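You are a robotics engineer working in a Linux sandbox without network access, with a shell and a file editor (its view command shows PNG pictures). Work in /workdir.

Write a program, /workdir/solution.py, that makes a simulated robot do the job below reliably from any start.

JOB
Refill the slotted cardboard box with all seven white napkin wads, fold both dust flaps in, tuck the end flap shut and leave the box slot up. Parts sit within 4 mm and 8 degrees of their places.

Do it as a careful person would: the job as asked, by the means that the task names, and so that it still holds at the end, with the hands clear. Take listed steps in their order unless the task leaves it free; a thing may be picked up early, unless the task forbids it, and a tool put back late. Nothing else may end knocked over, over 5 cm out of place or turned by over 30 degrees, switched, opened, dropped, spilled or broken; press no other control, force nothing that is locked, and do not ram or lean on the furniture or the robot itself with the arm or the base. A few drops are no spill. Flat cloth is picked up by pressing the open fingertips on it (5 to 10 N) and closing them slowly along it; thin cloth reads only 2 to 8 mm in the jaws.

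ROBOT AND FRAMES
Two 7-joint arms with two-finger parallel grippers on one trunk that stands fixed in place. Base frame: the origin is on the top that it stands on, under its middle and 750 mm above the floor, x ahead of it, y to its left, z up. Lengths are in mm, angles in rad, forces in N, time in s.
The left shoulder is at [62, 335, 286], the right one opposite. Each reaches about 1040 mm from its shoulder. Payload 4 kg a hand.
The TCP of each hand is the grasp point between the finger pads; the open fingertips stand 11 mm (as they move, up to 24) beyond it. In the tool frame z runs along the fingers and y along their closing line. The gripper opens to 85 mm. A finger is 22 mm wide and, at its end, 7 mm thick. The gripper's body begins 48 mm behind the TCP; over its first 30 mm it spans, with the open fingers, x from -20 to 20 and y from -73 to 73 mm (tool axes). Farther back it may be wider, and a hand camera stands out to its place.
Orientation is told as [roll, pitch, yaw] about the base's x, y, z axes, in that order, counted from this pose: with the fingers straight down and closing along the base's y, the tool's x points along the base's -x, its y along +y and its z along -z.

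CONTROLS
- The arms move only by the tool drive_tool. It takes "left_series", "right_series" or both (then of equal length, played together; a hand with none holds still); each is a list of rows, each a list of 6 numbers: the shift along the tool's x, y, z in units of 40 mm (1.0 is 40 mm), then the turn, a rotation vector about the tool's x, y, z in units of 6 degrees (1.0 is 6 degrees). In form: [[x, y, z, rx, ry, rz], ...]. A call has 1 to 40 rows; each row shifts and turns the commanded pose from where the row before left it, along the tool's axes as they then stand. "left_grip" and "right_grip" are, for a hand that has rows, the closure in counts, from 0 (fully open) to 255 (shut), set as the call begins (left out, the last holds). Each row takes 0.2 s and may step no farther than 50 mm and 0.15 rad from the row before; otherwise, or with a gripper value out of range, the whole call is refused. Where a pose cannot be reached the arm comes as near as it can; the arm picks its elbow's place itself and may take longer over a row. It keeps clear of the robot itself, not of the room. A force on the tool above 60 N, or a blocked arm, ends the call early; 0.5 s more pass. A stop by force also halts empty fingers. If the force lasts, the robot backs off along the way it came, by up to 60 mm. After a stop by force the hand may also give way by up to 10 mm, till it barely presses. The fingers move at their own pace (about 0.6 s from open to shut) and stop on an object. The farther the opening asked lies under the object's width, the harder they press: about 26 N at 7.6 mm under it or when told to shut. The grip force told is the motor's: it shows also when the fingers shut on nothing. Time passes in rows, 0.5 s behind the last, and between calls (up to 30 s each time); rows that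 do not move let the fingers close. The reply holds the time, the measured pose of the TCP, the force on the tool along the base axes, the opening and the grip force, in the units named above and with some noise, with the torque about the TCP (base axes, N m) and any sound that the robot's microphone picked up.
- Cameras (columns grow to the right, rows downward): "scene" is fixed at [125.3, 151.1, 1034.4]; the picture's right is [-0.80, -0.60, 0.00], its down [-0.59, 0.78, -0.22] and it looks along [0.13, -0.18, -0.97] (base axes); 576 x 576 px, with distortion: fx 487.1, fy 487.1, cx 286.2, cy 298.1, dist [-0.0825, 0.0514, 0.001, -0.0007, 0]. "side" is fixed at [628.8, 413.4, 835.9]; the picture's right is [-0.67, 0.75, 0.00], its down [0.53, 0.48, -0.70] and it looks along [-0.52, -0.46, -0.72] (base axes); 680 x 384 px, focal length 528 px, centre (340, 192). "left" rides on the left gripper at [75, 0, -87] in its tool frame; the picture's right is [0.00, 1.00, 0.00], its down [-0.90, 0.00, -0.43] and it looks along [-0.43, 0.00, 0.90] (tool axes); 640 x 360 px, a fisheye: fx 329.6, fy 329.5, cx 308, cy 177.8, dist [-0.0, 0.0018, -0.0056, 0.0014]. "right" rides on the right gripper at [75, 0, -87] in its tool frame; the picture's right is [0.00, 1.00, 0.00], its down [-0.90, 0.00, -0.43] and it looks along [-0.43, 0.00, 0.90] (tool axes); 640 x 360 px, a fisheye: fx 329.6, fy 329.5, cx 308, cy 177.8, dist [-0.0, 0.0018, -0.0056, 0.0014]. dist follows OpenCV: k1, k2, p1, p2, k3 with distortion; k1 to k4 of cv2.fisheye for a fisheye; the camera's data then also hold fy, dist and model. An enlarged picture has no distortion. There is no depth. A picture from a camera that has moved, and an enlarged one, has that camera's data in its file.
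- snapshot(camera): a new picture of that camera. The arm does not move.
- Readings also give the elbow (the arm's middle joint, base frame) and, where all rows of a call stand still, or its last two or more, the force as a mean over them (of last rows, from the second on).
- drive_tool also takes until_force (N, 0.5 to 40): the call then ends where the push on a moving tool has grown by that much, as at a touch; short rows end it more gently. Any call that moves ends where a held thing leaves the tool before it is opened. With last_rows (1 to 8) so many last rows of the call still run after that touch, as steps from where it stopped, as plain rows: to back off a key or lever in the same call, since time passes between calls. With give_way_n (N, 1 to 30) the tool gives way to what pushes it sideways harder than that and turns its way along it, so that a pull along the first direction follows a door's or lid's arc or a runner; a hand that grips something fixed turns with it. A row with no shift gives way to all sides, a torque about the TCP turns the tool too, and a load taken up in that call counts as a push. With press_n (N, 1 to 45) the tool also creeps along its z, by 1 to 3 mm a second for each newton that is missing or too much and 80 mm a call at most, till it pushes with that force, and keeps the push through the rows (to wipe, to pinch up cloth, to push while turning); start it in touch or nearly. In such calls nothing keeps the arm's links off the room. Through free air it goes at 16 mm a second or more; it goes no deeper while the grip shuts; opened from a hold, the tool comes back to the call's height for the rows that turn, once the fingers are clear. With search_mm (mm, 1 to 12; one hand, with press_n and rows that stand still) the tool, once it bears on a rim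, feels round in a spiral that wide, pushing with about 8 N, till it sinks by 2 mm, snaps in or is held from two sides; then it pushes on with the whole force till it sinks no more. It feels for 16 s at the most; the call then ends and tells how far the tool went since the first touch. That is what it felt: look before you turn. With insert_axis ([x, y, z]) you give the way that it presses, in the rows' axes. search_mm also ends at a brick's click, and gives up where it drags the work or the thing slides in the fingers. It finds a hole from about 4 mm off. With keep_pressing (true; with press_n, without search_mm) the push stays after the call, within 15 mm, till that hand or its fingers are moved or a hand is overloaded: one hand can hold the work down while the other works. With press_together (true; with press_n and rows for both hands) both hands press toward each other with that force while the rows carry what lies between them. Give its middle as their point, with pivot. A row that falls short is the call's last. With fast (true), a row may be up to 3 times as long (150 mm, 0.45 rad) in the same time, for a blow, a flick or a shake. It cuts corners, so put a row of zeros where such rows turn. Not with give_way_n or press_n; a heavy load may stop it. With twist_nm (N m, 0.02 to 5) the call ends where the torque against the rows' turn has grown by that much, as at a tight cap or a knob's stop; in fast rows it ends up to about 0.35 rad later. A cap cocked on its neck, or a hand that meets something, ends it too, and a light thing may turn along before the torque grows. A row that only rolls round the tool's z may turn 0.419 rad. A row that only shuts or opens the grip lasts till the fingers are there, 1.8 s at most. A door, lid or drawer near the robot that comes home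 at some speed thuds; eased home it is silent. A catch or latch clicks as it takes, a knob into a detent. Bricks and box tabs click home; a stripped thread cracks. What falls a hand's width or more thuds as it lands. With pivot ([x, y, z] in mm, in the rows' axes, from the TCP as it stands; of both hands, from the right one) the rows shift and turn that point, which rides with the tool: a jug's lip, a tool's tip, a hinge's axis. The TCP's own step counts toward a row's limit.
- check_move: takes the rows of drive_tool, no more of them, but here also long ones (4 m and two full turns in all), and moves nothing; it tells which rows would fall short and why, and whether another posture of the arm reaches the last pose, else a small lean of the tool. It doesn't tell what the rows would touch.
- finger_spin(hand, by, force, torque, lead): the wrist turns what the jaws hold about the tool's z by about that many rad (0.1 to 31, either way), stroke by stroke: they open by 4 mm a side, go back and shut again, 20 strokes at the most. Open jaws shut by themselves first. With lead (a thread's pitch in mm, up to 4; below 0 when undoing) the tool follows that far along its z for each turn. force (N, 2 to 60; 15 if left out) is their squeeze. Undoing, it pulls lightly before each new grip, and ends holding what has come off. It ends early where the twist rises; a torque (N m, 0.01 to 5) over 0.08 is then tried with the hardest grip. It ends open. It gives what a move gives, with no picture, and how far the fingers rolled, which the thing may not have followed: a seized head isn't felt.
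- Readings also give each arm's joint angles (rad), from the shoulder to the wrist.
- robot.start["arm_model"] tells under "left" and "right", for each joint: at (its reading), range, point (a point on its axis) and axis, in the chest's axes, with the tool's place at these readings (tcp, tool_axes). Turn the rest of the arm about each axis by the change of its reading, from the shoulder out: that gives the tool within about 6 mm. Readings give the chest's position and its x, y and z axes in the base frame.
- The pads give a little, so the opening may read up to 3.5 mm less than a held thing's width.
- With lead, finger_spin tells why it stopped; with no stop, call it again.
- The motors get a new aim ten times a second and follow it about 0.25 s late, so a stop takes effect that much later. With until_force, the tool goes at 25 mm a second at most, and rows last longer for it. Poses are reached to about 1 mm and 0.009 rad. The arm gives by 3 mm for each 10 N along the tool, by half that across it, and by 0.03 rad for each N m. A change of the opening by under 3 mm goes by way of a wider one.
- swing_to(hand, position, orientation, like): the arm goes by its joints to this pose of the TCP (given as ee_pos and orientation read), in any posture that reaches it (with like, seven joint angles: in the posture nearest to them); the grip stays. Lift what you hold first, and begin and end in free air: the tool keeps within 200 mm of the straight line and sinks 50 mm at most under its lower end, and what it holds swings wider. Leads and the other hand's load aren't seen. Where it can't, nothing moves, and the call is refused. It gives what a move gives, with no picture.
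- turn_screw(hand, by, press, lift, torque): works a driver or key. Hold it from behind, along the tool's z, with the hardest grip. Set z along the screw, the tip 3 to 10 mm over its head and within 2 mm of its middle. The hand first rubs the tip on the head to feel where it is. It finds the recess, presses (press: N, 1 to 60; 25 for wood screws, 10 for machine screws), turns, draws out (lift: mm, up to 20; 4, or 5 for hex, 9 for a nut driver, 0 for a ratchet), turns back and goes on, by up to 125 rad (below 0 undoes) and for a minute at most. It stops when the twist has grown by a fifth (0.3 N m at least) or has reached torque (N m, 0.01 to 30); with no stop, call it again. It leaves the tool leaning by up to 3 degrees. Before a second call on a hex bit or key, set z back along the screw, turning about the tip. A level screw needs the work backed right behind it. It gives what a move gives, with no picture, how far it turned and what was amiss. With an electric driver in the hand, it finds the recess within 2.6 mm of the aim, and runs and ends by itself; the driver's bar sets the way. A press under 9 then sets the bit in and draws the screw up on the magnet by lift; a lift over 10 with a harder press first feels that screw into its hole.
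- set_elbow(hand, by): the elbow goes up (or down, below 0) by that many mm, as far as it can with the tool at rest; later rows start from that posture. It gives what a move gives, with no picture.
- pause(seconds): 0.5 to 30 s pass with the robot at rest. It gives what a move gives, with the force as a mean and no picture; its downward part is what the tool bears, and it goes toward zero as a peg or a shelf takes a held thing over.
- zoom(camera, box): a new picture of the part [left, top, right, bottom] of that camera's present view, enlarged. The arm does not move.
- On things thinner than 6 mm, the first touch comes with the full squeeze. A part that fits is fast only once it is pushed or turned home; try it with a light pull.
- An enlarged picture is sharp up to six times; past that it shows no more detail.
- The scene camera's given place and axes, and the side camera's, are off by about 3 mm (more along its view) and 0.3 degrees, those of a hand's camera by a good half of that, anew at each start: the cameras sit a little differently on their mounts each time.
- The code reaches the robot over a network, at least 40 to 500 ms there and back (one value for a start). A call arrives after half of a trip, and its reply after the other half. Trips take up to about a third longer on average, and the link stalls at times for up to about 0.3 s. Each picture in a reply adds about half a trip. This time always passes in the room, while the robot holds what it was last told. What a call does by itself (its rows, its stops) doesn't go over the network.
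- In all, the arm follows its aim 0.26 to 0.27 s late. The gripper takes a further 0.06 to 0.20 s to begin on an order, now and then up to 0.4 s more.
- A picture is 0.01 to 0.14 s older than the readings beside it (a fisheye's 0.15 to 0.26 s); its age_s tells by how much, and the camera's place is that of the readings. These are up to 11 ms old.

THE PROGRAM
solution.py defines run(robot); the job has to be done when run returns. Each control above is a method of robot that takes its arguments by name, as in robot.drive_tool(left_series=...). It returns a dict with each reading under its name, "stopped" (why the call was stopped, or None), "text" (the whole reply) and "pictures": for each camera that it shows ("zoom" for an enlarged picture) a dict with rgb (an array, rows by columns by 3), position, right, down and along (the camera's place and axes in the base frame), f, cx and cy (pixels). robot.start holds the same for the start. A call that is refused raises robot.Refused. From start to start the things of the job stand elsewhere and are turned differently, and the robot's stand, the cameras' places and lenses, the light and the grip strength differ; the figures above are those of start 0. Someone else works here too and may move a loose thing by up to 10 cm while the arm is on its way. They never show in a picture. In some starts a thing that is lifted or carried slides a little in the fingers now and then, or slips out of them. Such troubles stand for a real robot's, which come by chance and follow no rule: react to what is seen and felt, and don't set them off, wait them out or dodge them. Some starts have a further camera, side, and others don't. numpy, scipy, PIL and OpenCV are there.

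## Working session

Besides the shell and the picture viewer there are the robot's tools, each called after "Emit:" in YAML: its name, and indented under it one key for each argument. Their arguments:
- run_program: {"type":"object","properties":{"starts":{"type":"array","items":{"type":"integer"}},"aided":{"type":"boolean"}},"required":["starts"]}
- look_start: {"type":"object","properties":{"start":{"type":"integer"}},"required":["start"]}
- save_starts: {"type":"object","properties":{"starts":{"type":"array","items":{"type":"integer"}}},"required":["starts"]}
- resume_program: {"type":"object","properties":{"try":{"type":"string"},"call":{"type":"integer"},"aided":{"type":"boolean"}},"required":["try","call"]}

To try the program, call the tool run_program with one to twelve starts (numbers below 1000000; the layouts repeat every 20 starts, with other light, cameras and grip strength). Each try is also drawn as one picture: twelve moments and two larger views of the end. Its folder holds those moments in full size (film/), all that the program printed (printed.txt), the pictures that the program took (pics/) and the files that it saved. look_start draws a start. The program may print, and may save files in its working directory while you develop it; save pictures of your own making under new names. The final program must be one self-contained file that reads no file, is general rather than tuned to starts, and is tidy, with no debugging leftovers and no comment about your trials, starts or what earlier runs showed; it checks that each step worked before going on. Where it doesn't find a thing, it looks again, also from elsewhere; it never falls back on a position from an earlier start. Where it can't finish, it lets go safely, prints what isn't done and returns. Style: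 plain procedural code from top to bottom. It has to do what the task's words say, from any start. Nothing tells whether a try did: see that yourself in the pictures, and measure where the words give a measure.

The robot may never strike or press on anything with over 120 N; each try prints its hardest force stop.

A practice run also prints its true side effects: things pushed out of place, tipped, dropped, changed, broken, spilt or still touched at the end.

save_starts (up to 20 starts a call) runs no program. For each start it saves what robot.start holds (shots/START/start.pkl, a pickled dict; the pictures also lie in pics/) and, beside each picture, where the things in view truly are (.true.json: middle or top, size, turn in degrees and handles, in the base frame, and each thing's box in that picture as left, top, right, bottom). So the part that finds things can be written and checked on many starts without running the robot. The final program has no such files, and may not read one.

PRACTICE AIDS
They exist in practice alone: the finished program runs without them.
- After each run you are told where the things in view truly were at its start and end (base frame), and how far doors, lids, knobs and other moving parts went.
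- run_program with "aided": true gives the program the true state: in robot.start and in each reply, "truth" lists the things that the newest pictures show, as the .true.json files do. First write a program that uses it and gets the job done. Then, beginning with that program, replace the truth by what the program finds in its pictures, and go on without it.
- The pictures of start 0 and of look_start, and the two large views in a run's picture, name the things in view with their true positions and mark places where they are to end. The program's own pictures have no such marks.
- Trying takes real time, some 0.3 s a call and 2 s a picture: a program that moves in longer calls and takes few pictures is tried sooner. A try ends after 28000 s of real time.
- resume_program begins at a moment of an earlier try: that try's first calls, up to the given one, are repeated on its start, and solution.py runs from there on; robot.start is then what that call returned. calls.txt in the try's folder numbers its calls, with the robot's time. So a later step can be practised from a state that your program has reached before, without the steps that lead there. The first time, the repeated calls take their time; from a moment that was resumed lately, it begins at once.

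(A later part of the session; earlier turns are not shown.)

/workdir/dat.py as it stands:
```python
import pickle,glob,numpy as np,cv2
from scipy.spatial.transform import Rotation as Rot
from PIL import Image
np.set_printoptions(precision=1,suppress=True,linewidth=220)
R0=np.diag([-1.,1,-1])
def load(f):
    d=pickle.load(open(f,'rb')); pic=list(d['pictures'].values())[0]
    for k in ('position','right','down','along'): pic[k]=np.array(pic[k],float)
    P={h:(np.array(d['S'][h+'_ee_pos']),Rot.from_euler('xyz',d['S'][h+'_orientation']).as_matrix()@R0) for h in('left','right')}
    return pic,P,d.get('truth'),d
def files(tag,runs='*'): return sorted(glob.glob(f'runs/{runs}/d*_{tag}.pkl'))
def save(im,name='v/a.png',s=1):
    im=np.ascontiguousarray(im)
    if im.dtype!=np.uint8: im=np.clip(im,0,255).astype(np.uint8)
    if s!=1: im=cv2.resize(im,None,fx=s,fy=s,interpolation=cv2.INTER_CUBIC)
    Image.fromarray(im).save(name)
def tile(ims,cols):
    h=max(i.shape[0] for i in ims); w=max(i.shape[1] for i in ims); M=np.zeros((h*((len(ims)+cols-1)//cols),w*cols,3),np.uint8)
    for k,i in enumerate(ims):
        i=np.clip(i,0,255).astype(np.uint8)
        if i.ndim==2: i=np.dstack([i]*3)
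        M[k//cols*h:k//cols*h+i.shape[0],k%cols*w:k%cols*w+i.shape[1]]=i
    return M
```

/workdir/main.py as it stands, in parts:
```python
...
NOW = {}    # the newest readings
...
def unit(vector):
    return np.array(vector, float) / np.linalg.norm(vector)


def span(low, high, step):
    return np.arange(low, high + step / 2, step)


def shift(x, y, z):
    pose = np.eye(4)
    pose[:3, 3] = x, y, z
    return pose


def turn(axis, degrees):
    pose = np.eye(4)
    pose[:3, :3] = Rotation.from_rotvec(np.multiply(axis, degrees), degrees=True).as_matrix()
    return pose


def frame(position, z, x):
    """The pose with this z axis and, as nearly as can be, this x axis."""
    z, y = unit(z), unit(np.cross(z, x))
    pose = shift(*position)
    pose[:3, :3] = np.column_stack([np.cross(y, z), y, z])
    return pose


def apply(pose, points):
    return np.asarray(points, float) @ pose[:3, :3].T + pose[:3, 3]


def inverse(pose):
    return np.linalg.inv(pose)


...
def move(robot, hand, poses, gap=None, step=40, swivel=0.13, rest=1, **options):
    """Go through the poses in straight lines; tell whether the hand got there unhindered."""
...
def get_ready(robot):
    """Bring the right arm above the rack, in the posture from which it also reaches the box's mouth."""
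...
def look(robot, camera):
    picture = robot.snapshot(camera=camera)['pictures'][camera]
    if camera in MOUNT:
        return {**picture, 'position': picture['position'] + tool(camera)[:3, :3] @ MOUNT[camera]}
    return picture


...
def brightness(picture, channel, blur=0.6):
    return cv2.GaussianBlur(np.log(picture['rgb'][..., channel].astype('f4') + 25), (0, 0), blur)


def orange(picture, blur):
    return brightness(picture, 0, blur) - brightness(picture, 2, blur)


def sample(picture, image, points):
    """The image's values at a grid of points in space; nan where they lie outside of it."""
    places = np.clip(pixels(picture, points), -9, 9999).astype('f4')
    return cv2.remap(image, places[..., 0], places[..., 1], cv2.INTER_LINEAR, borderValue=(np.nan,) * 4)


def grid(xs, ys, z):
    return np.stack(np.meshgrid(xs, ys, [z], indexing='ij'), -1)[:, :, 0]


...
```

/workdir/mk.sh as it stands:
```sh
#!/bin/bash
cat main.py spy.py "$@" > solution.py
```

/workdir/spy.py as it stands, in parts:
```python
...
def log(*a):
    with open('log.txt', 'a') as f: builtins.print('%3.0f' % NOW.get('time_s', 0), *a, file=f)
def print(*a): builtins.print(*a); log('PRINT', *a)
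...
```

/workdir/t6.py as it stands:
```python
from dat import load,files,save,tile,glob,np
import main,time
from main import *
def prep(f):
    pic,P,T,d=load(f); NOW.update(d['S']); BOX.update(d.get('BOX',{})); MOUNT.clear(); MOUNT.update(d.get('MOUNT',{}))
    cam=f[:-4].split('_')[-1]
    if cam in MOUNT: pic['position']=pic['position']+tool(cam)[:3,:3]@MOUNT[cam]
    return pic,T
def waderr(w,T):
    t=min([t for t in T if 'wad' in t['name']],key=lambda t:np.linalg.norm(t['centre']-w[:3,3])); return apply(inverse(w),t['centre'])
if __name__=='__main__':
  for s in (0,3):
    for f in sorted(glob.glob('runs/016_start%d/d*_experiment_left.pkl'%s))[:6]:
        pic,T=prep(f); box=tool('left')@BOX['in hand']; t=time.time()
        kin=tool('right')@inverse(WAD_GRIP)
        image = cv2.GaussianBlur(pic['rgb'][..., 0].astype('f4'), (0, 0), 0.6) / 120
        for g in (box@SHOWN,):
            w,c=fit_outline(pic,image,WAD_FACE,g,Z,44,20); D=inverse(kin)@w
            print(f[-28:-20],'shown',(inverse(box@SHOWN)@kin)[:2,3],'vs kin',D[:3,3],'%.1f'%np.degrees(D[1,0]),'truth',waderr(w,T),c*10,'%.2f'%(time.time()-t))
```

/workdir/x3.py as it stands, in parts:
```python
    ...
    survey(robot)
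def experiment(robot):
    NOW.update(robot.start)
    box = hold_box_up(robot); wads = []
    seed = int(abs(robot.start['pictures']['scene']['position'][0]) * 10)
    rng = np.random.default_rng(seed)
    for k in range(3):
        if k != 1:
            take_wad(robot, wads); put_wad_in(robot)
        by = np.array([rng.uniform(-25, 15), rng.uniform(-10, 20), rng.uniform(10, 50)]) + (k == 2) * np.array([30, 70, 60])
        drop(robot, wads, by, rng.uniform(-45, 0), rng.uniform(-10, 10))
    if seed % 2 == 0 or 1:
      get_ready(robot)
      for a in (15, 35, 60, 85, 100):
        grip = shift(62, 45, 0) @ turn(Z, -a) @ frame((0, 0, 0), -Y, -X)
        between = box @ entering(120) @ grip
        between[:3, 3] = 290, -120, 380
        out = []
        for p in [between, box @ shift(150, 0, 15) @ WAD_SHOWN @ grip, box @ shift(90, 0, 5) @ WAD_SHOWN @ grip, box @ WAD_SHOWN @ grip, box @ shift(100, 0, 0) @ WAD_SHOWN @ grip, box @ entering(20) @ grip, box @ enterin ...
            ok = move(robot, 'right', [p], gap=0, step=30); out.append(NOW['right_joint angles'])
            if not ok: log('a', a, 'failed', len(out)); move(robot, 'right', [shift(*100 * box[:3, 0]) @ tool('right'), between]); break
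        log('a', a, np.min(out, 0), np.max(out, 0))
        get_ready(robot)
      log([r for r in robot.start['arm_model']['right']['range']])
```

View /workdir/v/a.png

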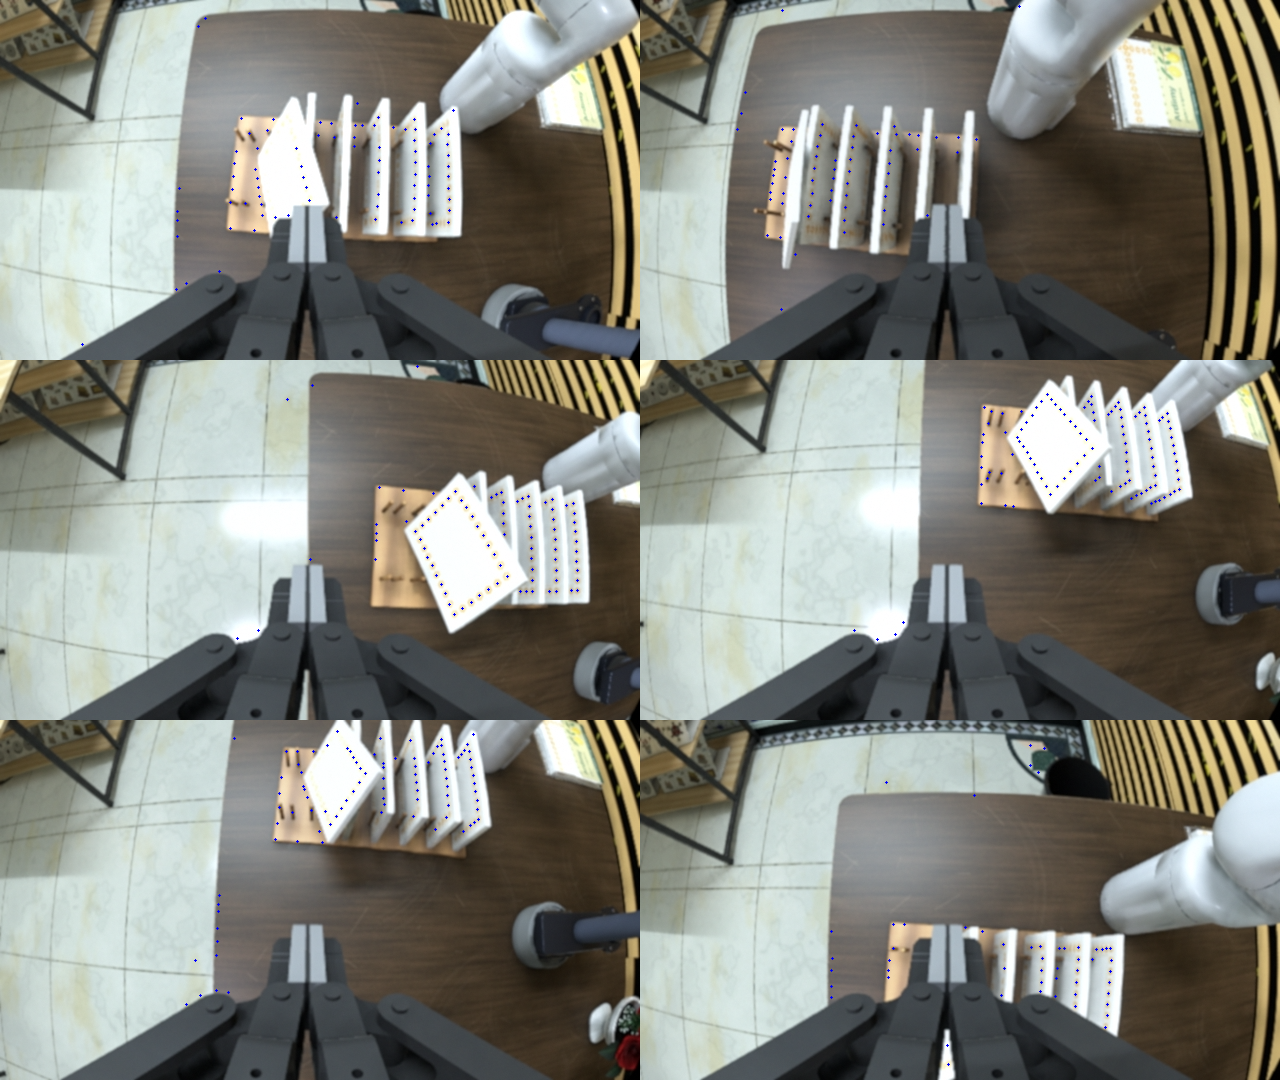

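```bash
cd /workdir && cat > t11.py <<'E'
from t6 import *
FLOWER_RING = np.array([(x, y) for x in span(-58.5, 58.5, 13) for y in span(-37.5, 37.5, 12.5) if abs(x) > 58 or abs(y) > 37])
def spot_flowers(picture):
    """A point on the line of sight to each orange spot on white."""
    points, blue = grid(span(40, 640, 1), span(-560, 300, 1), 50), brightness(picture, 2)
    tint, shade = (np.nan_to_num(sample(picture, image, points)) for image in (orange(picture, 0.7), blue))
    around = cv2.GaussianBlur(tint, (0, 0), 6)
    spots = cv2.GaussianBlur(tint, (0, 0), 2.2) - around
    white = cv2.GaussianBlur(shade, (0, 0), 4) > np.percentile(blue, 99) - 0.75
    white &= around < cv2.erode(around, np.ones((21, 21))) + 0.2
    return points[white & (spots > 0.025) & (spots == cv2.dilate(spots, np.ones((5, 5))))]

def row_of(spots, first, second):
    """The evenly spaced spots that follow on from these two."""
    row = [first, second]
    while len(row) < 10:
        misses = np.linalg.norm(spots - 2 * row[-1] + row[-2], axis=1)
        if misses.min() > 3:
            break
        row.append(spots[misses.argmin()])
    return row

def flower_corners(picture, spots):
    """A rough pose for each wad's corner whose long and short rows of flowers are seen."""
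    camera, wads = frame(picture['position'], -Z, X), []
    for corner in spots if len(spots) > 10 else []:
        neighbours = spots[np.argsort(np.linalg.norm(spots - corner, axis=1))[1:4]]
        _, short, long = sorted((row_of(spots, corner, other) for other in neighbours), key=len)
        if 3 < len(short) <= 7 < len(long):
            known = [(58.5 - 13 * k, 37.5, 0) for k in range(len(long))]
            known += [(58.5, 37.5 - 12.5 * k, 0) for k in range(len(short))]
            seen = apply(inverse(camera), long + short)
            _, spin, place = cv2.solvePnP(np.array(known), seen[:, :2] / seen[:, 2:], np.eye(3), None, flags=cv2.SOLVEPNP_IPPE)
            wads.append(camera @ shift(*place.ravel() + 4 * unit(place.ravel())) @ turn(np.degrees(spin.ravel()), 1))
    return wads

def flower_misses(wad, cameras, spots):
    """How far from the nearest flower each line of sight meets the wad's face."""
    start, through = apply(inverse(wad), cameras), apply(inverse(wad), spots)
    way = through - start
    hits = (start + way * (4 * np.sign(start[:, 2:]) - start[:, 2:]) / way[:, 2:])[:, :2]
    return hits - FLOWER_RING[np.linalg.norm(hits[:, None] - FLOWER_RING, axis=2).argmin(1)]

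def fit_all(pictures):
    seen = [spot_flowers(picture) for picture in pictures]
    cameras = np.repeat([picture['position'] for picture in pictures], [len(spots) for spots in seen], axis=0)
    spots, fits = np.vstack(seen), []
    for guess in (wad for picture, found in zip(pictures, seen) for wad in flower_corners(picture, found)):
        def moved(by):
            return guess @ shift(*by[:3]) @ turn(by[3:], 1)
        close = np.linalg.norm(flower_misses(guess, cameras, spots), axis=1) < 25
        wad = moved(least_squares(lambda by: flower_misses(moved(by), cameras[close], spots[close]).ravel(), np.zeros(6), loss='cauchy', max_nfev=30).x)
        fits.append((np.sum(np.linalg.norm(flower_misses(wad, cameras, spots), axis=1) < 2), wad, guess))
    return sorted(fits, key=lambda f: -f[0])

def table_edge(picture, lo=-450, hi=100):
    strip = grid(span(380, 620, 1), span(lo, hi, 5), 0)
    shade = np.nan_to_num(sample(picture, brightness(picture, 2), strip), nan=0)
    return strip[2 + np.argmax(np.clip(shade[4:] - shade[:-4], 0, 0.3).sum(1)), 0, 0]

if __name__=='__main__':
  for pat in ['028_start2/d*survey_right','022_start18/d143*','023_start27/d069*','023_start27/d129*','023_start27/d1[45][913]*right','023_start27/d022*']:
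    ps=[prep(f) for f in sorted(glob.glob('runs/%s.pkl'%pat))]; T=ps[0][1]; t=time.time()
    fits=fit_all([p for p,_ in ps]); print(pat,len(ps),len(fits),'%.1fs'%(time.time()-t))
    last=[]
    for n,w,g in fits:
        if any(np.linalg.norm((w-l)[:3,3])<3 for l in last): continue
        last.append(w); print('   ',n,w[:3,3],'tilt %.0f'%np.degrees(np.arccos(abs(w[2,2]))),'err',waderr(w,T),'guess',waderr(g,T))
  for s in range(20,32):
    pic,T=prep(sorted(glob.glob('runs/023_start%d/d*find_wad_right.pkl'%s))[0]); print(s,table_edge(pic),table_edge(pic,-450,-300),table_edge(pic,-150,0),end=' | ')
E
python t11.py
```

```text
028_start2/d*survey_right 6 28 0.9s
    79 [ 332.4 -204.4   88.8] tilt 60 err [ 2.7  0.1 -0.1] guess [ 4.2 -1.1  1.3]
    66 [ 142.6 -207.5   60.1] tilt 88 err [1.6 0.9 0.3] guess [ 1.  3. -3.]
    50 [ 186.5 -210.6   58.9] tilt 88 err [ 1.5  2.1 -1.5] guess [ 5.4  7.1 -0.7]
    42 [ 329.5 -205.2   82.8] tilt 59 err [-5.1  2.7 -5.8] guess [-7.1  4.6 -6.7]
    15 [ 337.5 -202.7   99.1] tilt 62 err [ 3.4  4.2 -9.2] guess [  3.8   4.6 -11.2]
    12 [ 183.1 -203.3  128.5] tilt 43 err [-5.1 44.2 51.1] guess [-5.  41.2 54.7]
    8 [ 193.6 -150.2  231.7] tilt 54 err [-121.1   49.5 -124.6] guess [-163.1  122.7  -47.3]
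    5 [ 411.4 -173.4  194.6] tilt 66 err [-95.5  88.1  34.4] guess [-96.4  92.3  34.2]
    4 [ 360.4 -145.6  274. ] tilt 44 err [ 152.8  -33.5 -115.7] guess [ 156.   -44.2 -108.5]
    4 [ 378.1 -227.2  257.6] tilt 34 err [ -76.7  114.4 -109.1] guess [-123.5  125.3  -82.2]
    3 [ 191.4 -229.9  254.2] tilt 60 err [-145.8   75.4  104.3] guess [-170.8  128.2   46.5]
    3 [ 366.2 -229.4  288.8] tilt 49 err [172.5 -28.9 104.2] guess [171.3 -23.8 108.4]
    3 [380.1 -86.6 217.5] tilt 67 err [172.1 -32.8  34.7] guess [175.6 -29.1  34.1]
    3 [ 255.7 -148.7  279.6] tilt 60 err [-108.6   79.  -163.1] guess [-108.9   78.6 -163.1]
    3 [ 187.2 -249.3  332.8] tilt 64 err [ 226.4 -126.3   91. ] guess [169.9   3.2 165.4]
    2 [ 252.4 -143.1  279.5] tilt 71 err [ 150.1  -57.2 -141.1] guess [ 156.4  -53.2 -136.9]
    2 [ 355.6 -218.6  272.7] tilt 24 err [ 98.6  -2.8 156.5] guess [151.5 -19.6 131.9]
    2 [ 308.1 -162.3  280.8] tilt 49 err [-110.1   75.  -144.1] guess [-110.2   75.  -144.1]
    2 [ 327.2 -165.1  277.3] tilt 50 err [-109.2   93.  -126.1] guess [-121.3   94.2 -118.4]
    1 [ 208.8 -227.9  283.6] tilt 75 err [-170.2  139.7   41. ] guess [-159.3  128.4   86.8]
    1 [ 347.5 -137.9  282.8] tilt 43 err [ 154.1  -20.4 -131.8] guess [ 154.   -19.5 -131.5]
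    1 [ 442.2 -217.4  234.2] tilt 69 err [-134.6  117.9   33.7] guess [-134.7  118.    33.5]
    0 [ 337.4 -151.4  272.7] tilt 44 err [ 132.9  -35.  -130.7] guess [ 140.8  -31.3 -131.5]
    0 [ 342.8 -218.2  282.6] tilt 43 err [-108.8   91.1 -131.7] guess [-109.    91.  -131.6]
    0 [ 362.1 -219.2  281.9] tilt 48 err [-138.4   87.4 -106. ] guess [-124.9  103.4 -108.7]
    0 [ 426.2 -235.3  258.6] tilt 59 err [-138.6  134.4  -33.5] guess [-138.6  134.4  -33.5]
022_start18/d143* 1 1 0.1s
    0 [ 225.4 -205.3  287.4] tilt 64 err [-187.8  158.2  -14.5] guess [-187.8  158.2  -14.5]
023_start27/d069* 1 7 0.1s
    30 [ 429.2 -183.    59.1] tilt 0 err [2.3 2.  0.9] guess [ 2.7  2.4 -0.9]
    2 [ 380.1 -220.5  284.2] tilt 72 err [-119.3  163.3  109.1] guess [-164.6  138.1   38.1]
    1 [370.9 -99.6 277. ] tilt 69 err [196.7  52.6 123.8] guess [195.8 -35.5 125.2]
    0 [ 353.2 -209.9  272.5] tilt 79 err [-154.3  134.9   58.4] guess [-154.3  134.9   58.4]
023_start27/d129* 1 3 0.1s
    30 [ 429.6 -181.8   59.4] tilt 1 err [ 2.  -1.3 -0.6] guess [ 2.6 -3.  -6.2]
    0 [ 371.1 -112.7  278.1] tilt 68 err [195.5 -33.9 124.9] guess [195.5 -33.9 124.9]
023_start27/d1[45][913]*right 4 17 0.4s
    105 [ 431.2 -180.6   60.9] tilt 1 err [ 1.8 -0.9  1. ] guess [ 2.4 -2.4 -2.8]
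    5 [ 322.2 -210.6  288.5] tilt 54 err [244.2 -53.2 -48.4] guess [241.3 -59.9 -34.9]
    3 [ 299.7 -134.5  399.3] tilt 86 err [ 130.3 -328.7  -95.3] guess [234.5 -59.6 -35.2]
    1 [ 372.9 -115.   277.6] tilt 68 err [225.9 -47.9  37.3] guess [225.8 -52.9  37.2]
    1 [ 284.  -133.7  279.6] tilt 65 err [256.3 -70.6 -30.3] guess [256.3 -70.6 -30.2]
    1 [ 312.3 -130.2  308.7] tilt 53 err [-221.7  154.3  -71.5] guess [-183.7  147.   -34.6]
    0 [ 381.5 -200.3  287.4] tilt 68 err [224.6 -52.2 -37.1] guess [224.6 -52.2 -37. ]
    0 [ 379.7 -110.9  263.4] tilt 69 err [-166.3  139.6  -37.2] guess [-166.3  139.6  -37.2]
023_start27/d022* 1 0 0.1s
20 501.0 501.0 502.0 | 21 502.0 502.0 503.0 | 22 505.0 505.0 505.0 | 23 553.0 552.0 553.0 | 24 501.0 501.0 503.0 | 25 500.0 500.0 500.0 | 26 557.0 557.0 557.0 | 27 551.0 552.0 551.0 | 28 501.0 501.0 501.0 | 29 551.0 551.0 551.0 | 30 500.0 500.0 500.0 | 31 499.0 499.0 500.0 | 
```

```bash
cd /workdir && python - <<'E'
s=open('x3.py').read()
a=s.index("    seed ="); b=s.index("    if seed % 2")
s=s[:a]+"    if 1:\n"+s[s.index("      get_ready(robot)"):]
s=s.replace("(15, 35, 60, 85, 100)","(0, 15, 35, 60, 90, 115)")
s+='''      for x, y, z, t in [(310,-130,330,35), (180,-160,310,35), (230,-60,320,5), (400,-60,320,5), (490,-150,310,35), (330,-250,330,35)]:
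        ok = move(robot, 'right', [shift(x, y, z) @ turn(X, -t) @ frame((0, 0, 0), -Z, -Y)], gap=0, rest=2); look(robot, 'right'); log(ok, np.array(NOW['right_joint angles']))
      r = robot.check_move(right_series=[[0, 0, 9, 0, 0, 0], [0, 0, 0, 20, 0, 0]]); log({k: v for k, v in r.items() if not k.startswith(('left_', 'right_', 'chest', 'truth'))})
'''
s=s.replace("robot.check_move","robot.r.check_move")
open('x3.py','w').write(s)
E
./mk.sh x3.py; python -c "import solution"
```

```text
(no output)
```

Emit:
run_program:
  starts: [1]
  aided: true

```text
start 1: the program ran to its end; ended at 213 s after 96 calls; force stops 0; side effects: napkin box is still touched; picture: runs/029_start1/film.png
truly, at the start (base frame, mm): slotted cardboard box middle [180.0, 80.0, 41.0], turned 88.0 degrees; white napkin wad middle [402.0, -305.0, 61.0], turned 77.0 degrees; white napkin wad middle [361.0, -296.0, 61.0], turned 77.0 degrees; white napkin wad middle [320.0, -286.0, 61.0], turned 77.0 degrees; white napkin wad middle [279.0, -277.0, 61.0], turned 77.0 degrees; white napkin wad middle [238.0, -267.0, 61.0], turned 77.0 degrees; white napkin wad middle [197.0, -257.0, 61.0], turned 77.0 degrees; white napkin wad middle [156.0, -248.0, 61.0], turned 77.0 degrees; front dust flap middle [243.0, -28.0, 39.0], turned to 111.0 degrees (shut 0.0, open 120.0); wooden peg rack middle [279.0, -277.0, 28.0], turned 77.0 degrees; tuck tab middle [174.0, -79.0, 46.0], turned to 45.0 degrees (shut 0.0, open 80.0)
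truly, at the end (base frame, mm): slotted cardboard box middle [283.0, 226.0, 104.0], turned 53.0 degrees; white napkin wad middle [401.0, -299.0, 61.0], turned 77.0 degrees; white napkin wad middle [360.0, -290.0, 61.0], turned 78.0 degrees; white napkin wad middle [319.0, -281.0, 61.0], turned 78.0 degrees; white napkin wad middle [278.0, -272.0, 61.0], turned 78.0 degrees; white napkin wad middle [237.0, -263.0, 61.0], turned 78.0 degrees; white napkin wad middle [196.0, -254.0, 61.0], turned 78.0 degrees; white napkin wad middle [155.0, -245.0, 61.0], turned 78.0 degrees; rear dust flap middle [189.0, 210.0, 184.0], turned to 107.3 degrees (shut 0.0, open 120.0); front dust flap middle [295.0, 131.0, 184.0], turned to 107.3 degrees (shut 0.0, open 120.0); box end flap middle [224.0, 147.0, 186.0], turned to 65.0 degrees (shut 0.0, open 90.0); tuck tab middle [221.0, 143.0, 228.0], turned to 44.9 degrees (shut 0.0, open 80.0); wooden peg rack middle [279.0, -272.0, 28.0], turned 77.0 degrees
truly, parts that move: front dust flap turns from 0 (shut) to 120 (open) degrees: 111 at the start, 107.3 to 111 on the way, 107.3 at the end; tuck tab turns from 0 (shut) to 80 (open) degrees: 45 at the start, 44.9 to 45 on the way, 44.9 at the end; rear dust flap turns from 0 (shut) to 120 (open) degrees: 111.1 at the start, 107.3 to 111.1 on the way, 107.3 at the end; box end flap turns from 0 (shut) to 90 (open) degrees: 61.4 at the start, 61.4 to 65 on the way, 65 at the end
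```

```bash
cd /workdir && cat runs/029_start1/log.txt | cut -c1-700 | sed 's/experiment //'
```

```text
 16 #11 calibrate_camera [-0.6  2.2  2.8]
 25 #18 grip_box c [0.4 0.4 0. ] hinge [0.5 0.5 0. ]
 53 #26 r [287. 146. 272.] F [0.1 0.3 0.2] gap 0.3 [ 0.   1.9 -2.   1.4 -2.6 -1.2  1.9] stopped in row 5 (right hand): the arm was blocked (upper arm on something outside); the commanded pose is now the right upper arm leant on something, up to 70 N | hardest press of base, trunk or arm so far: 69 N | stops so far: 1
 54 a 0 failed 4
 54 #27 r [ 292. -120.  380.] F [0.7 1.1 0.3] gap 0.3 [-0.5  1.8 -2.1  1.7 -2.9 -1.4  1.5]  the right upper arm leant on something, up to 11 N | hardest press of base, trunk or arm so far: 69 N | stops so far: 1
 57 a 0 [-0.5  1.7 -2.1  1.4 -2.9 -1.4  1.5] [ 0.   1.9 -2.   1.7 -2.6 -1.   1.9]
 57 #28 get_ready r [ 330. -220.  300.] F [ 0.2  0.3 -0.3] gap 0.3 [ 0.3  0.4 -0.7  1.7 -2.6 -1.7  0.5]  hardest press of base, trunk or arm so far: 69 N | stops so far: 1
 62 #29 r [ 289. -120.  380.] F [ 0.1 -0.2 -1.2] gap 0.3 [-0.6  1.6 -2.1  1.7 -2.9 -1.4  1.6]  hardest press of base, trunk or arm so far: 69 N | stops so far: 1
 67 #30 r [233.  83. 387.] F [ 0.6 -0.2  0.6] gap 0.3 [-0.2  1.5 -2.   1.8 -2.6 -0.9  1.5]  hardest press of base, trunk or arm so far: 69 N | stops so far: 1
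 70 #31 r [247. 104. 331.] F [ 0.  -0.4  0.1] gap 0.3 [-0.2  1.6 -1.9  1.8 -2.6 -0.9  1.6]  hardest press of base, trunk or arm so far: 69 N | stops so far: 1
 71 #32 r [283. 150. 262.] F [ 0.1  0.1 -0.2] gap 0.3 [-0.1  1.7 -1.9  1.6 -2.5 -0.9  1.7]  hardest press of base, trunk or arm so far: 69 N | stops so far: 1
 73 #33 r [242. 100. 338.] F [-0.1  0.6 -0.8] gap 0.3 [-0.2  1.6 -1.9  1.8 -2.6 -0.9  1.6]  hardest press of base, trunk or arm so far: 69 N | stops so far: 1
 75 #34 r [251. 107. 325.] F [ 0.2 -0.9  0.6] gap 0.3 [-0.1  1.6 -1.9  1.7 -2.6 -0.9  1.5]  hardest press of base, trunk or arm so far: 69 N | stops so far: 1
 76 #35 r [275. 140. 252.] F [ 0.3 -0.1 -0.2] gap 0.3 [-0.1  1.7 -1.8  1.6 -2.5 -1.   1.6]  hardest press of base, trunk or arm so far: 69 N | stops so far: 1
 78 #36 r [228.  77. 394.] F [ 0.6 -0.1 -1. ] gap 0.3 [-0.2  1.4 -2.   1.8 -2.7 -0.9  1.4]  hardest press of base, trunk or arm so far: 69 N | stops so far: 1
 80 #37 r [292. -61. 378.] F [0.5 0.7 0.3] gap 0.3 [-0.5  1.6 -2.1  1.7 -2.8 -1.3  1.5]  hardest press of base, trunk or arm so far: 69 N | stops so far: 1
 82 #38 r [ 328. -219.  300.] F [ 0.1  0.1 -0.2] gap 0.3 [ 0.   0.5 -1.2  1.7 -2.5 -1.8  0.2]  hardest press of base, trunk or arm so far: 69 N | stops so far: 1
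 87 a 15 [-0.6  0.5 -2.1  1.6 -2.9 -1.8  0.2] [ 0.   1.7 -1.2  1.8 -2.5 -0.9  1.7]
 87 #39 get_ready r [ 330. -220.  300.] F [ 0.2 -0.3 -0.6] gap 0.3 [ 0.3  0.4 -0.7  1.7 -2.6 -1.7  0.5]  hardest press of base, trunk or arm so far: 69 N | stops so far: 1
 89 #40 r [ 290. -119.  381.] F [-0.9 -0.3  0. ] gap 0.3 [-0.6  1.5 -2.4  1.8 -2.5 -1.4  1.2]  hardest press of base, trunk or arm so far: 69 N | stops so far: 1
 94 #41 r [228.  78. 386.] F [ 0.4  0.  -0.3] gap 0.3 [-0.2  1.3 -2.2  1.9 -2.2 -0.9  1. ]  hardest press of base, trunk or arm so far: 69 N | stops so far: 1
 97 #42 r [250. 108. 332.] F [0.2 0.  0.8] gap 0.3 [-0.2  1.4 -2.   1.9 -2.1 -0.9  1.1]  hardest press of base, trunk or arm so far: 69 N | stops so far: 1
 98 #43 r [283. 152. 260.] F [ 0.7  0.3 -0.1] gap 0.3 [-0.1  1.6 -1.9  1.9 -2.  -0.8  1.2]  hardest press of base, trunk or arm so far: 69 N | stops so far: 1
100 #44 r [242.  97. 338.] F [ 0.  -0.5 -0.7] gap 0.3 [-0.2  1.4 -2.1  2.  -2.1 -0.9  1. ]  hardest press of base, trunk or arm so far: 69 N | stops so far: 1
102 #45 r [250. 109. 324.] F [-0.2 -0.5 -0.3] gap 0.3 [-0.1  1.4 -2.   1.8 -2.2 -1.   1. ]  hardest press of base, trunk or arm so far: 69 N | stops so far: 1
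103 #46 r [276. 142. 251.] F [-0.5 -0.5  0.1] gap 0.3 [-0.1  1.5 -1.9  1.8 -2.1 -0.9  1.1]  hardest press of base, trunk or arm so far: 69 N | stops so far: 1
105 #47 r [229.  78. 396.] F [ 0.  -0.2  0.1] gap 0.3 [-0.2  1.3 -2.2  1.8 -2.3 -1.   1. ]  hardest press of base, trunk or arm so far: 69 N | stops so far: 1
107 #48 r [289. -64. 378.] F [-1.3  0.  -0.6] gap 0.3 [-0.5  1.5 -2.3  1.8 -2.5 -1.3  1.1]  hardest press of base, trunk or arm so far: 69 N | stops so far: 1
109 #49 r [ 328. -220.  301.] F [-0.6 -0.2 -0.2] gap 0.3 [-0.   0.6 -1.3  1.7 -2.5 -1.9  0.2]  hardest press of base, trunk or arm so far: 69 N | stops so far: 1
114 a 35 [-0.6  0.6 -2.4  1.7 -2.5 -1.9  0.2] [-0.   1.6 -1.3  2.  -2.  -0.8  1.2]
114 #50 get_ready r [ 330. -220.  300.] F [0.4 0.  0.1] gap 0.3 [ 0.3  0.4 -0.7  1.7 -2.6 -1.7  0.5]  hardest press of base, trunk or arm so far: 69 N | stops so far: 1
116 #51 r [ 290. -120.  379.] F [ 0.3  0.  -0.3] gap 0.3 [ 2.  -0.8  1.   2.  -2.9 -1.1  1.6]  hardest press of base, trunk or arm so far: 69 N | stops so far: 1
120 #52 r [230.  83. 385.] F [ 0.9  0.6 -0.6] gap 0.3 [ 2.6 -0.6  1.1  2.  -2.6 -0.6  1.1]  hardest press of base, trunk or arm so far: 69 N | stops so far: 1
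123 #53 r [249. 105. 332.] F [-1.4 -0.1  0.4] gap 0.3 [ 2.7 -0.6  1.4  2.1 -2.5 -0.4  1.1]  hardest press of base, trunk or arm so far: 69 N | stops so far: 1
125 #54 r [280. 150. 260.] F [ 0.2  0.6 -0.4] gap 0.3 [ 3.  -0.7  1.8  2.1 -2.4 -0.2  1.1]  hardest press of base, trunk or arm so far: 69 N | stops so far: 1
126 #55 r [246. 102. 340.] F [0.4 0.3 0.5] gap 0.3 [ 2.7 -0.6  1.3  2.1 -2.5 -0.4  1.1]  hardest press of base, trunk or arm so far: 69 N | stops so far: 1
128 #56 r [250. 107. 324.] F [-0.1  0.1 -0.1] gap 0.3 [ 2.8 -0.7  1.4  2.  -2.6 -0.7  1.1]  hardest press of base, trunk or arm so far: 69 N | stops so far: 1
130 #57 r [274. 137. 251.] F [0.3 0.  0. ] gap 0.3 [ 3.  -0.8  1.7  2.  -2.5 -0.5  1.1]  hardest press of base, trunk or arm so far: 69 N | stops so far: 1
131 #58 r [228.  79. 392.] F [-0.5 -0.3 -0.5] gap 0.3 [ 2.7 -0.6  1.2  1.9 -2.7 -0.8  1.1]  hardest press of base, trunk or arm so far: 69 N | stops so far: 1
133 #59 r [287. -60. 381.] F [-0.8  0.1 -0.5] gap 0.3 [ 2.3 -0.9  1.   1.9 -2.7 -1.1  1.3]  hardest press of base, trunk or arm so far: 69 N | stops so far: 1
136 #60 r [ 333. -220.  301.] F [ 0.  -0.4 -0.9] gap 0.3 [ 3.1 -0.5  1.9  1.8 -2.5 -1.8  0.2]  hardest press of base, trunk or arm so far: 69 N | stops so far: 1
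140 a 60 [ 2.  -0.9  1.   1.8 -2.9 -1.8  0.2] [ 3.1 -0.5  1.9  2.1 -2.4 -0.2  1.6]
140 #61 get_ready r [ 330. -220.  300.] F [-0.4  0.2  0.3] gap 0.3 [ 0.3  0.3 -0.7  1.7 -2.6 -1.7  0.5]  hardest press of base, trunk or arm so far: 69 N | stops so far: 1
147 #62 r [ 289. -120.  380.] F [-0.6  0.1  0.2] gap 0.3 [ 1.1 -0.4  0.3  2.  -3.1 -1.   1.7]  hardest press of base, trunk or arm so far: 69 N | stops so far: 1
151 #63 r [232.  81. 384.] F [ 0.  -1.   0.5] gap 0.3 [ 1.4 -0.1  0.   2.  -2.7 -0.7  0.9]  hardest press of base, trunk or arm so far: 69 N | stops so far: 1
153 #64 r [248. 106. 330.] F [ 0.1 -0.3 -0.2] gap 0.3 [ 1.3  0.   0.   2.  -2.6 -0.5  0.8]  hardest press of base, trunk or arm so far: 69 N | stops so far: 1
155 #65 r [281. 150. 265.] F [ 0.9  0.3 -0.7] gap 0.3 [ 1.3  0.2  0.1  2.  -2.4 -0.3  0.6]  hardest press of base, trunk or arm so far: 69 N | stops so far: 1
156 #66 r [243.  99. 336.] F [ 0.7 -0.7  0.2] gap 0.3 [ 1.3 -0.  -0.   2.  -2.6 -0.5  0.8]  hardest press of base, trunk or arm so far: 69 N | stops so far: 1
158 #67 r [251. 109. 324.] F [ 0.1 -0.1 -0.3] gap 0.3 [ 1.2  0.1 -0.   1.9 -2.9 -0.7  1.1]  hardest press of base, trunk or arm so far: 69 N | stops so far: 1
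159 #68 r [276. 142. 252.] F [-0.8  0.1  0.5] gap 0.3 [ 1.3  0.3  0.1  1.9 -2.9 -0.5  1.1]  hardest press of base, trunk or arm so far: 69 N | stops so far: 1
161 #69 r [229.  74. 395.] F [ 0.7 -0.5  1. ] gap 0.3 [ 1.3 -0.1 -0.   1.8 -2.9 -0.9  1.1]  hardest press of base, trunk or arm so far: 69 N | stops so far: 1
163 #70 r [287. -60. 381.] F [ 0.6 -0.7  0. ] gap 0.3 [ 1.3 -0.3  0.3  2.  -3.  -0.9  1.5]  hardest press of base, trunk or arm so far: 69 N | stops so far: 1
165 #71 r [ 331. -220.  297.] F [-0.8  0.2 -0.1] gap 0.3 [ 1.   0.3  0.3  1.8 -2.8 -1.5  0.7]  hardest press of base, trunk or arm so far: 69 N | stops so far: 1
168 a 90 [ 1.  -0.4 -0.   1.8 -3.1 -1.5  0.6] [ 1.4  0.3  0.3  2.  -2.4 -0.3  1.7]
168 #72 get_ready r [ 330. -220.  300.] F [-0.7  0.2  0.9] gap 0.3 [ 0.3  0.4 -0.7  1.7 -2.6 -1.7  0.5]  hardest press of base, trunk or arm so far: 69 N | stops so far: 1
172 #73 r [ 290. -120.  382.] F [0.3 0.3 1. ] gap 0.3 [ 0.4 -0.4 -0.5  2.1 -2.8 -1.   1.3]  hardest press of base, trunk or arm so far: 69 N | stops so far: 1
175 #74 r [231.  82. 382.] F [ 0.5 -0.8 -0.4] gap 0.3 [-0.5 -0.4 -1.8  1.8 -2.7 -0.9  0.8]  hardest press of base, trunk or arm so far: 69 N | stops so far: 1
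177 #75 r [250. 106. 333.] F [-0.2 -0.2  0.6] gap 0.3 [-0.7 -0.4 -1.9  1.8 -2.7 -0.8  0.7]  hardest press of base, trunk or arm so far: 69 N | stops so far: 1
179 #76 r [280. 150. 262.] F [-0.7  0.5  0.3] gap 0.3 [-1.  -0.6 -2.2  1.8 -2.7 -0.6  0.6]  hardest press of base, trunk or arm so far: 69 N | stops so far: 1
181 #77 r [246.  99. 337.] F [-0.6  0.3  0.3] gap 0.3 [-0.7 -0.4 -2.1  1.8 -2.6 -0.8  0.6]  hardest press of base, trunk or arm so far: 69 N | stops so far: 1
182 #78 r [250. 108. 324.] F [ 0.9 -0.5  0.2] gap 0.3 [-1.  -0.4 -2.2  1.7 -2.8 -1.   0.9]  hardest press of base, trunk or arm so far: 69 N | stops so far: 1
184 #79 r [274. 141. 252.] F [ 1.1  0.3 -0.4] gap 0.3 [-1.2 -0.5 -2.4  1.7 -2.8 -0.8  0.8]  hardest press of base, trunk or arm so far: 69 N | stops so far: 1
185 #80 r [226.  75. 393.] F [ 0.3 -0.5  0.1] gap 0.3 [-0.9 -0.2 -2.3  1.6 -2.6 -1.2  0.8]  hardest press of base, trunk or arm so far: 69 N | stops so far: 1
188 #81 r [291. -60. 378.] F [-0.7  0.6  0.7] gap 0.3 [-0.8  0.2 -2.3  2.  -2.3 -1.3  0.6]  hardest press of base, trunk or arm so far: 69 N | stops so far: 1
190 #82 r [ 329. -219.  301.] F [-0.5 -0.5 -0.1] gap 0.3 [-1.6 -0.5 -2.   1.7 -3.  -1.5  1.1]  hardest press of base, trunk or arm so far: 69 N | stops so far: 1
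193 a 115 [-1.6 -0.6 -2.4  1.6 -3.  -1.5  0.6] [ 0.4  0.2 -0.5  2.1 -2.3 -0.6  1.3]
193 #83 get_ready r [ 330. -220.  300.] F [ 0.4 -0.5  0.5] gap 0.3 [ 0.3  0.4 -0.7  1.7 -2.6 -1.7  0.5]  hardest press of base, trunk or arm so far: 69 N | stops so far: 1
198 [[-3.05433, 3.05433], [-2.19911, 2.19911], [-3.05433, 3.05433], [0.03491, 2.53073], [-3.05433, 3.05433], [-2.04204, 2.04204], [-3.05433, 3.05433]]
198 #84 r [ 308. -133.  330.] F [ 0.4  1.  -0.3] gap 0.3 [ 0.5  0.5 -0.7  1.5 -2.7 -1.9  0.3]  hardest press of base, trunk or arm so far: 69 N | stops so far: 1
200 True [ 0.5  0.5 -0.7  1.5 -2.7 -1.9  0.3]
200 #86 r [ 183. -158.  312.] F [ 0.6  0.1 -0.1] gap 0.3 [ 0.6  0.3 -0.8  1.8 -2.9 -1.8  0.1]  hardest press of base, trunk or arm so far: 69 N | stops so far: 1
202 True [ 0.6  0.3 -0.8  1.8 -2.9 -1.8  0.1]
202 #88 r [228. -61. 320.] F [ 0.3 -0.1  0.3] gap 0.3 [ 0.4  0.1 -0.8  1.7 -3.  -1.4  0.4]  hardest press of base, trunk or arm so far: 69 N | stops so far: 1
205 True [ 0.4  0.1 -0.8  1.7 -3.  -1.4  0.4]
205 #90 r [402. -61. 317.] F [ 0.3 -0.4 -0.3] gap 0.3 [ 0.3  0.4 -0.7  1.4 -2.8 -1.5  0.6]  hardest press of base, trunk or arm so far: 69 N | stops so far: 1
208 True [ 0.3  0.4 -0.7  1.4 -2.8 -1.5  0.6]
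208 #92 r [ 488. -147.  313.] F [ 0.6 -0.6  0.3] gap 0.3 [ 0.5  0.7 -0.5  1.1 -2.4 -1.9  0.7]  hardest press of base, trunk or arm so far: 69 N | stops so far: 1
210 True [ 0.5  0.7 -0.5  1.1 -2.4 -1.9  0.7]
210 #94 r [ 332. -249.  326.] F [0.8 0.1 0.6] gap 0.3 [ 0.3  0.2 -0.6  1.7 -2.6 -1.7  0.6]  hardest press of base, trunk or arm so far: 69 N | stops so far: 1
213 True [ 0.3  0.2 -0.6  1.7 -2.6 -1.7  0.6]
213 {'stopped': None, 'text': 'right hand would fall short: row 2 (row 2: joint 4 at its end (1 is at the shoulder); short by 1.0 mm and 1.972 rad; another posture of the arm reaches the last pose)', 'right hand would fall short': 'row 2 (row 2: joint 4 at its end (1 is at the shoulder); short by 1.0 mm and 1.972 rad; another posture of the arm reaches the last pose)', 'pictures': {}}
213 END bo 65 fr 107 re 107 tu 45
```

```bash
cd /workdir && python - <<'E'
from t6 import *
pic,T=prep('runs/023_start27/d155_find_wad_right.pkl')
r=[t for t in T if 'rack' in t['name']][0]; R=shift(*r['centre'][:2],0)@turn(Z,r['yaw']); print(r,apply(inverse(R),pic['position']))
ims=[]
for z in (8,56):
    im=np.nan_to_num(sample(pic,pic['rgb'].astype('f4'),apply(R,grid(span(-100,100,0.5),span(-60,160,0.5),z)))).clip(0,255).astype('u1').copy()
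    for x in (-50,50,-81,81): im[int((x+100)*2),::4]=(0,0,255)
    ims.append(im)
save(tile(ims,2))
E
```

```text
{'name': 'wooden peg rack', 'centre': [336.0, -193.0, 28.0], 'size': [162.0, 290.0, 56.0], 'yaw': 98.0, 'tilt': 0, 'foot_top_z': [0.0, 56.0]} [ 60.1 -54.8 294. ]
```

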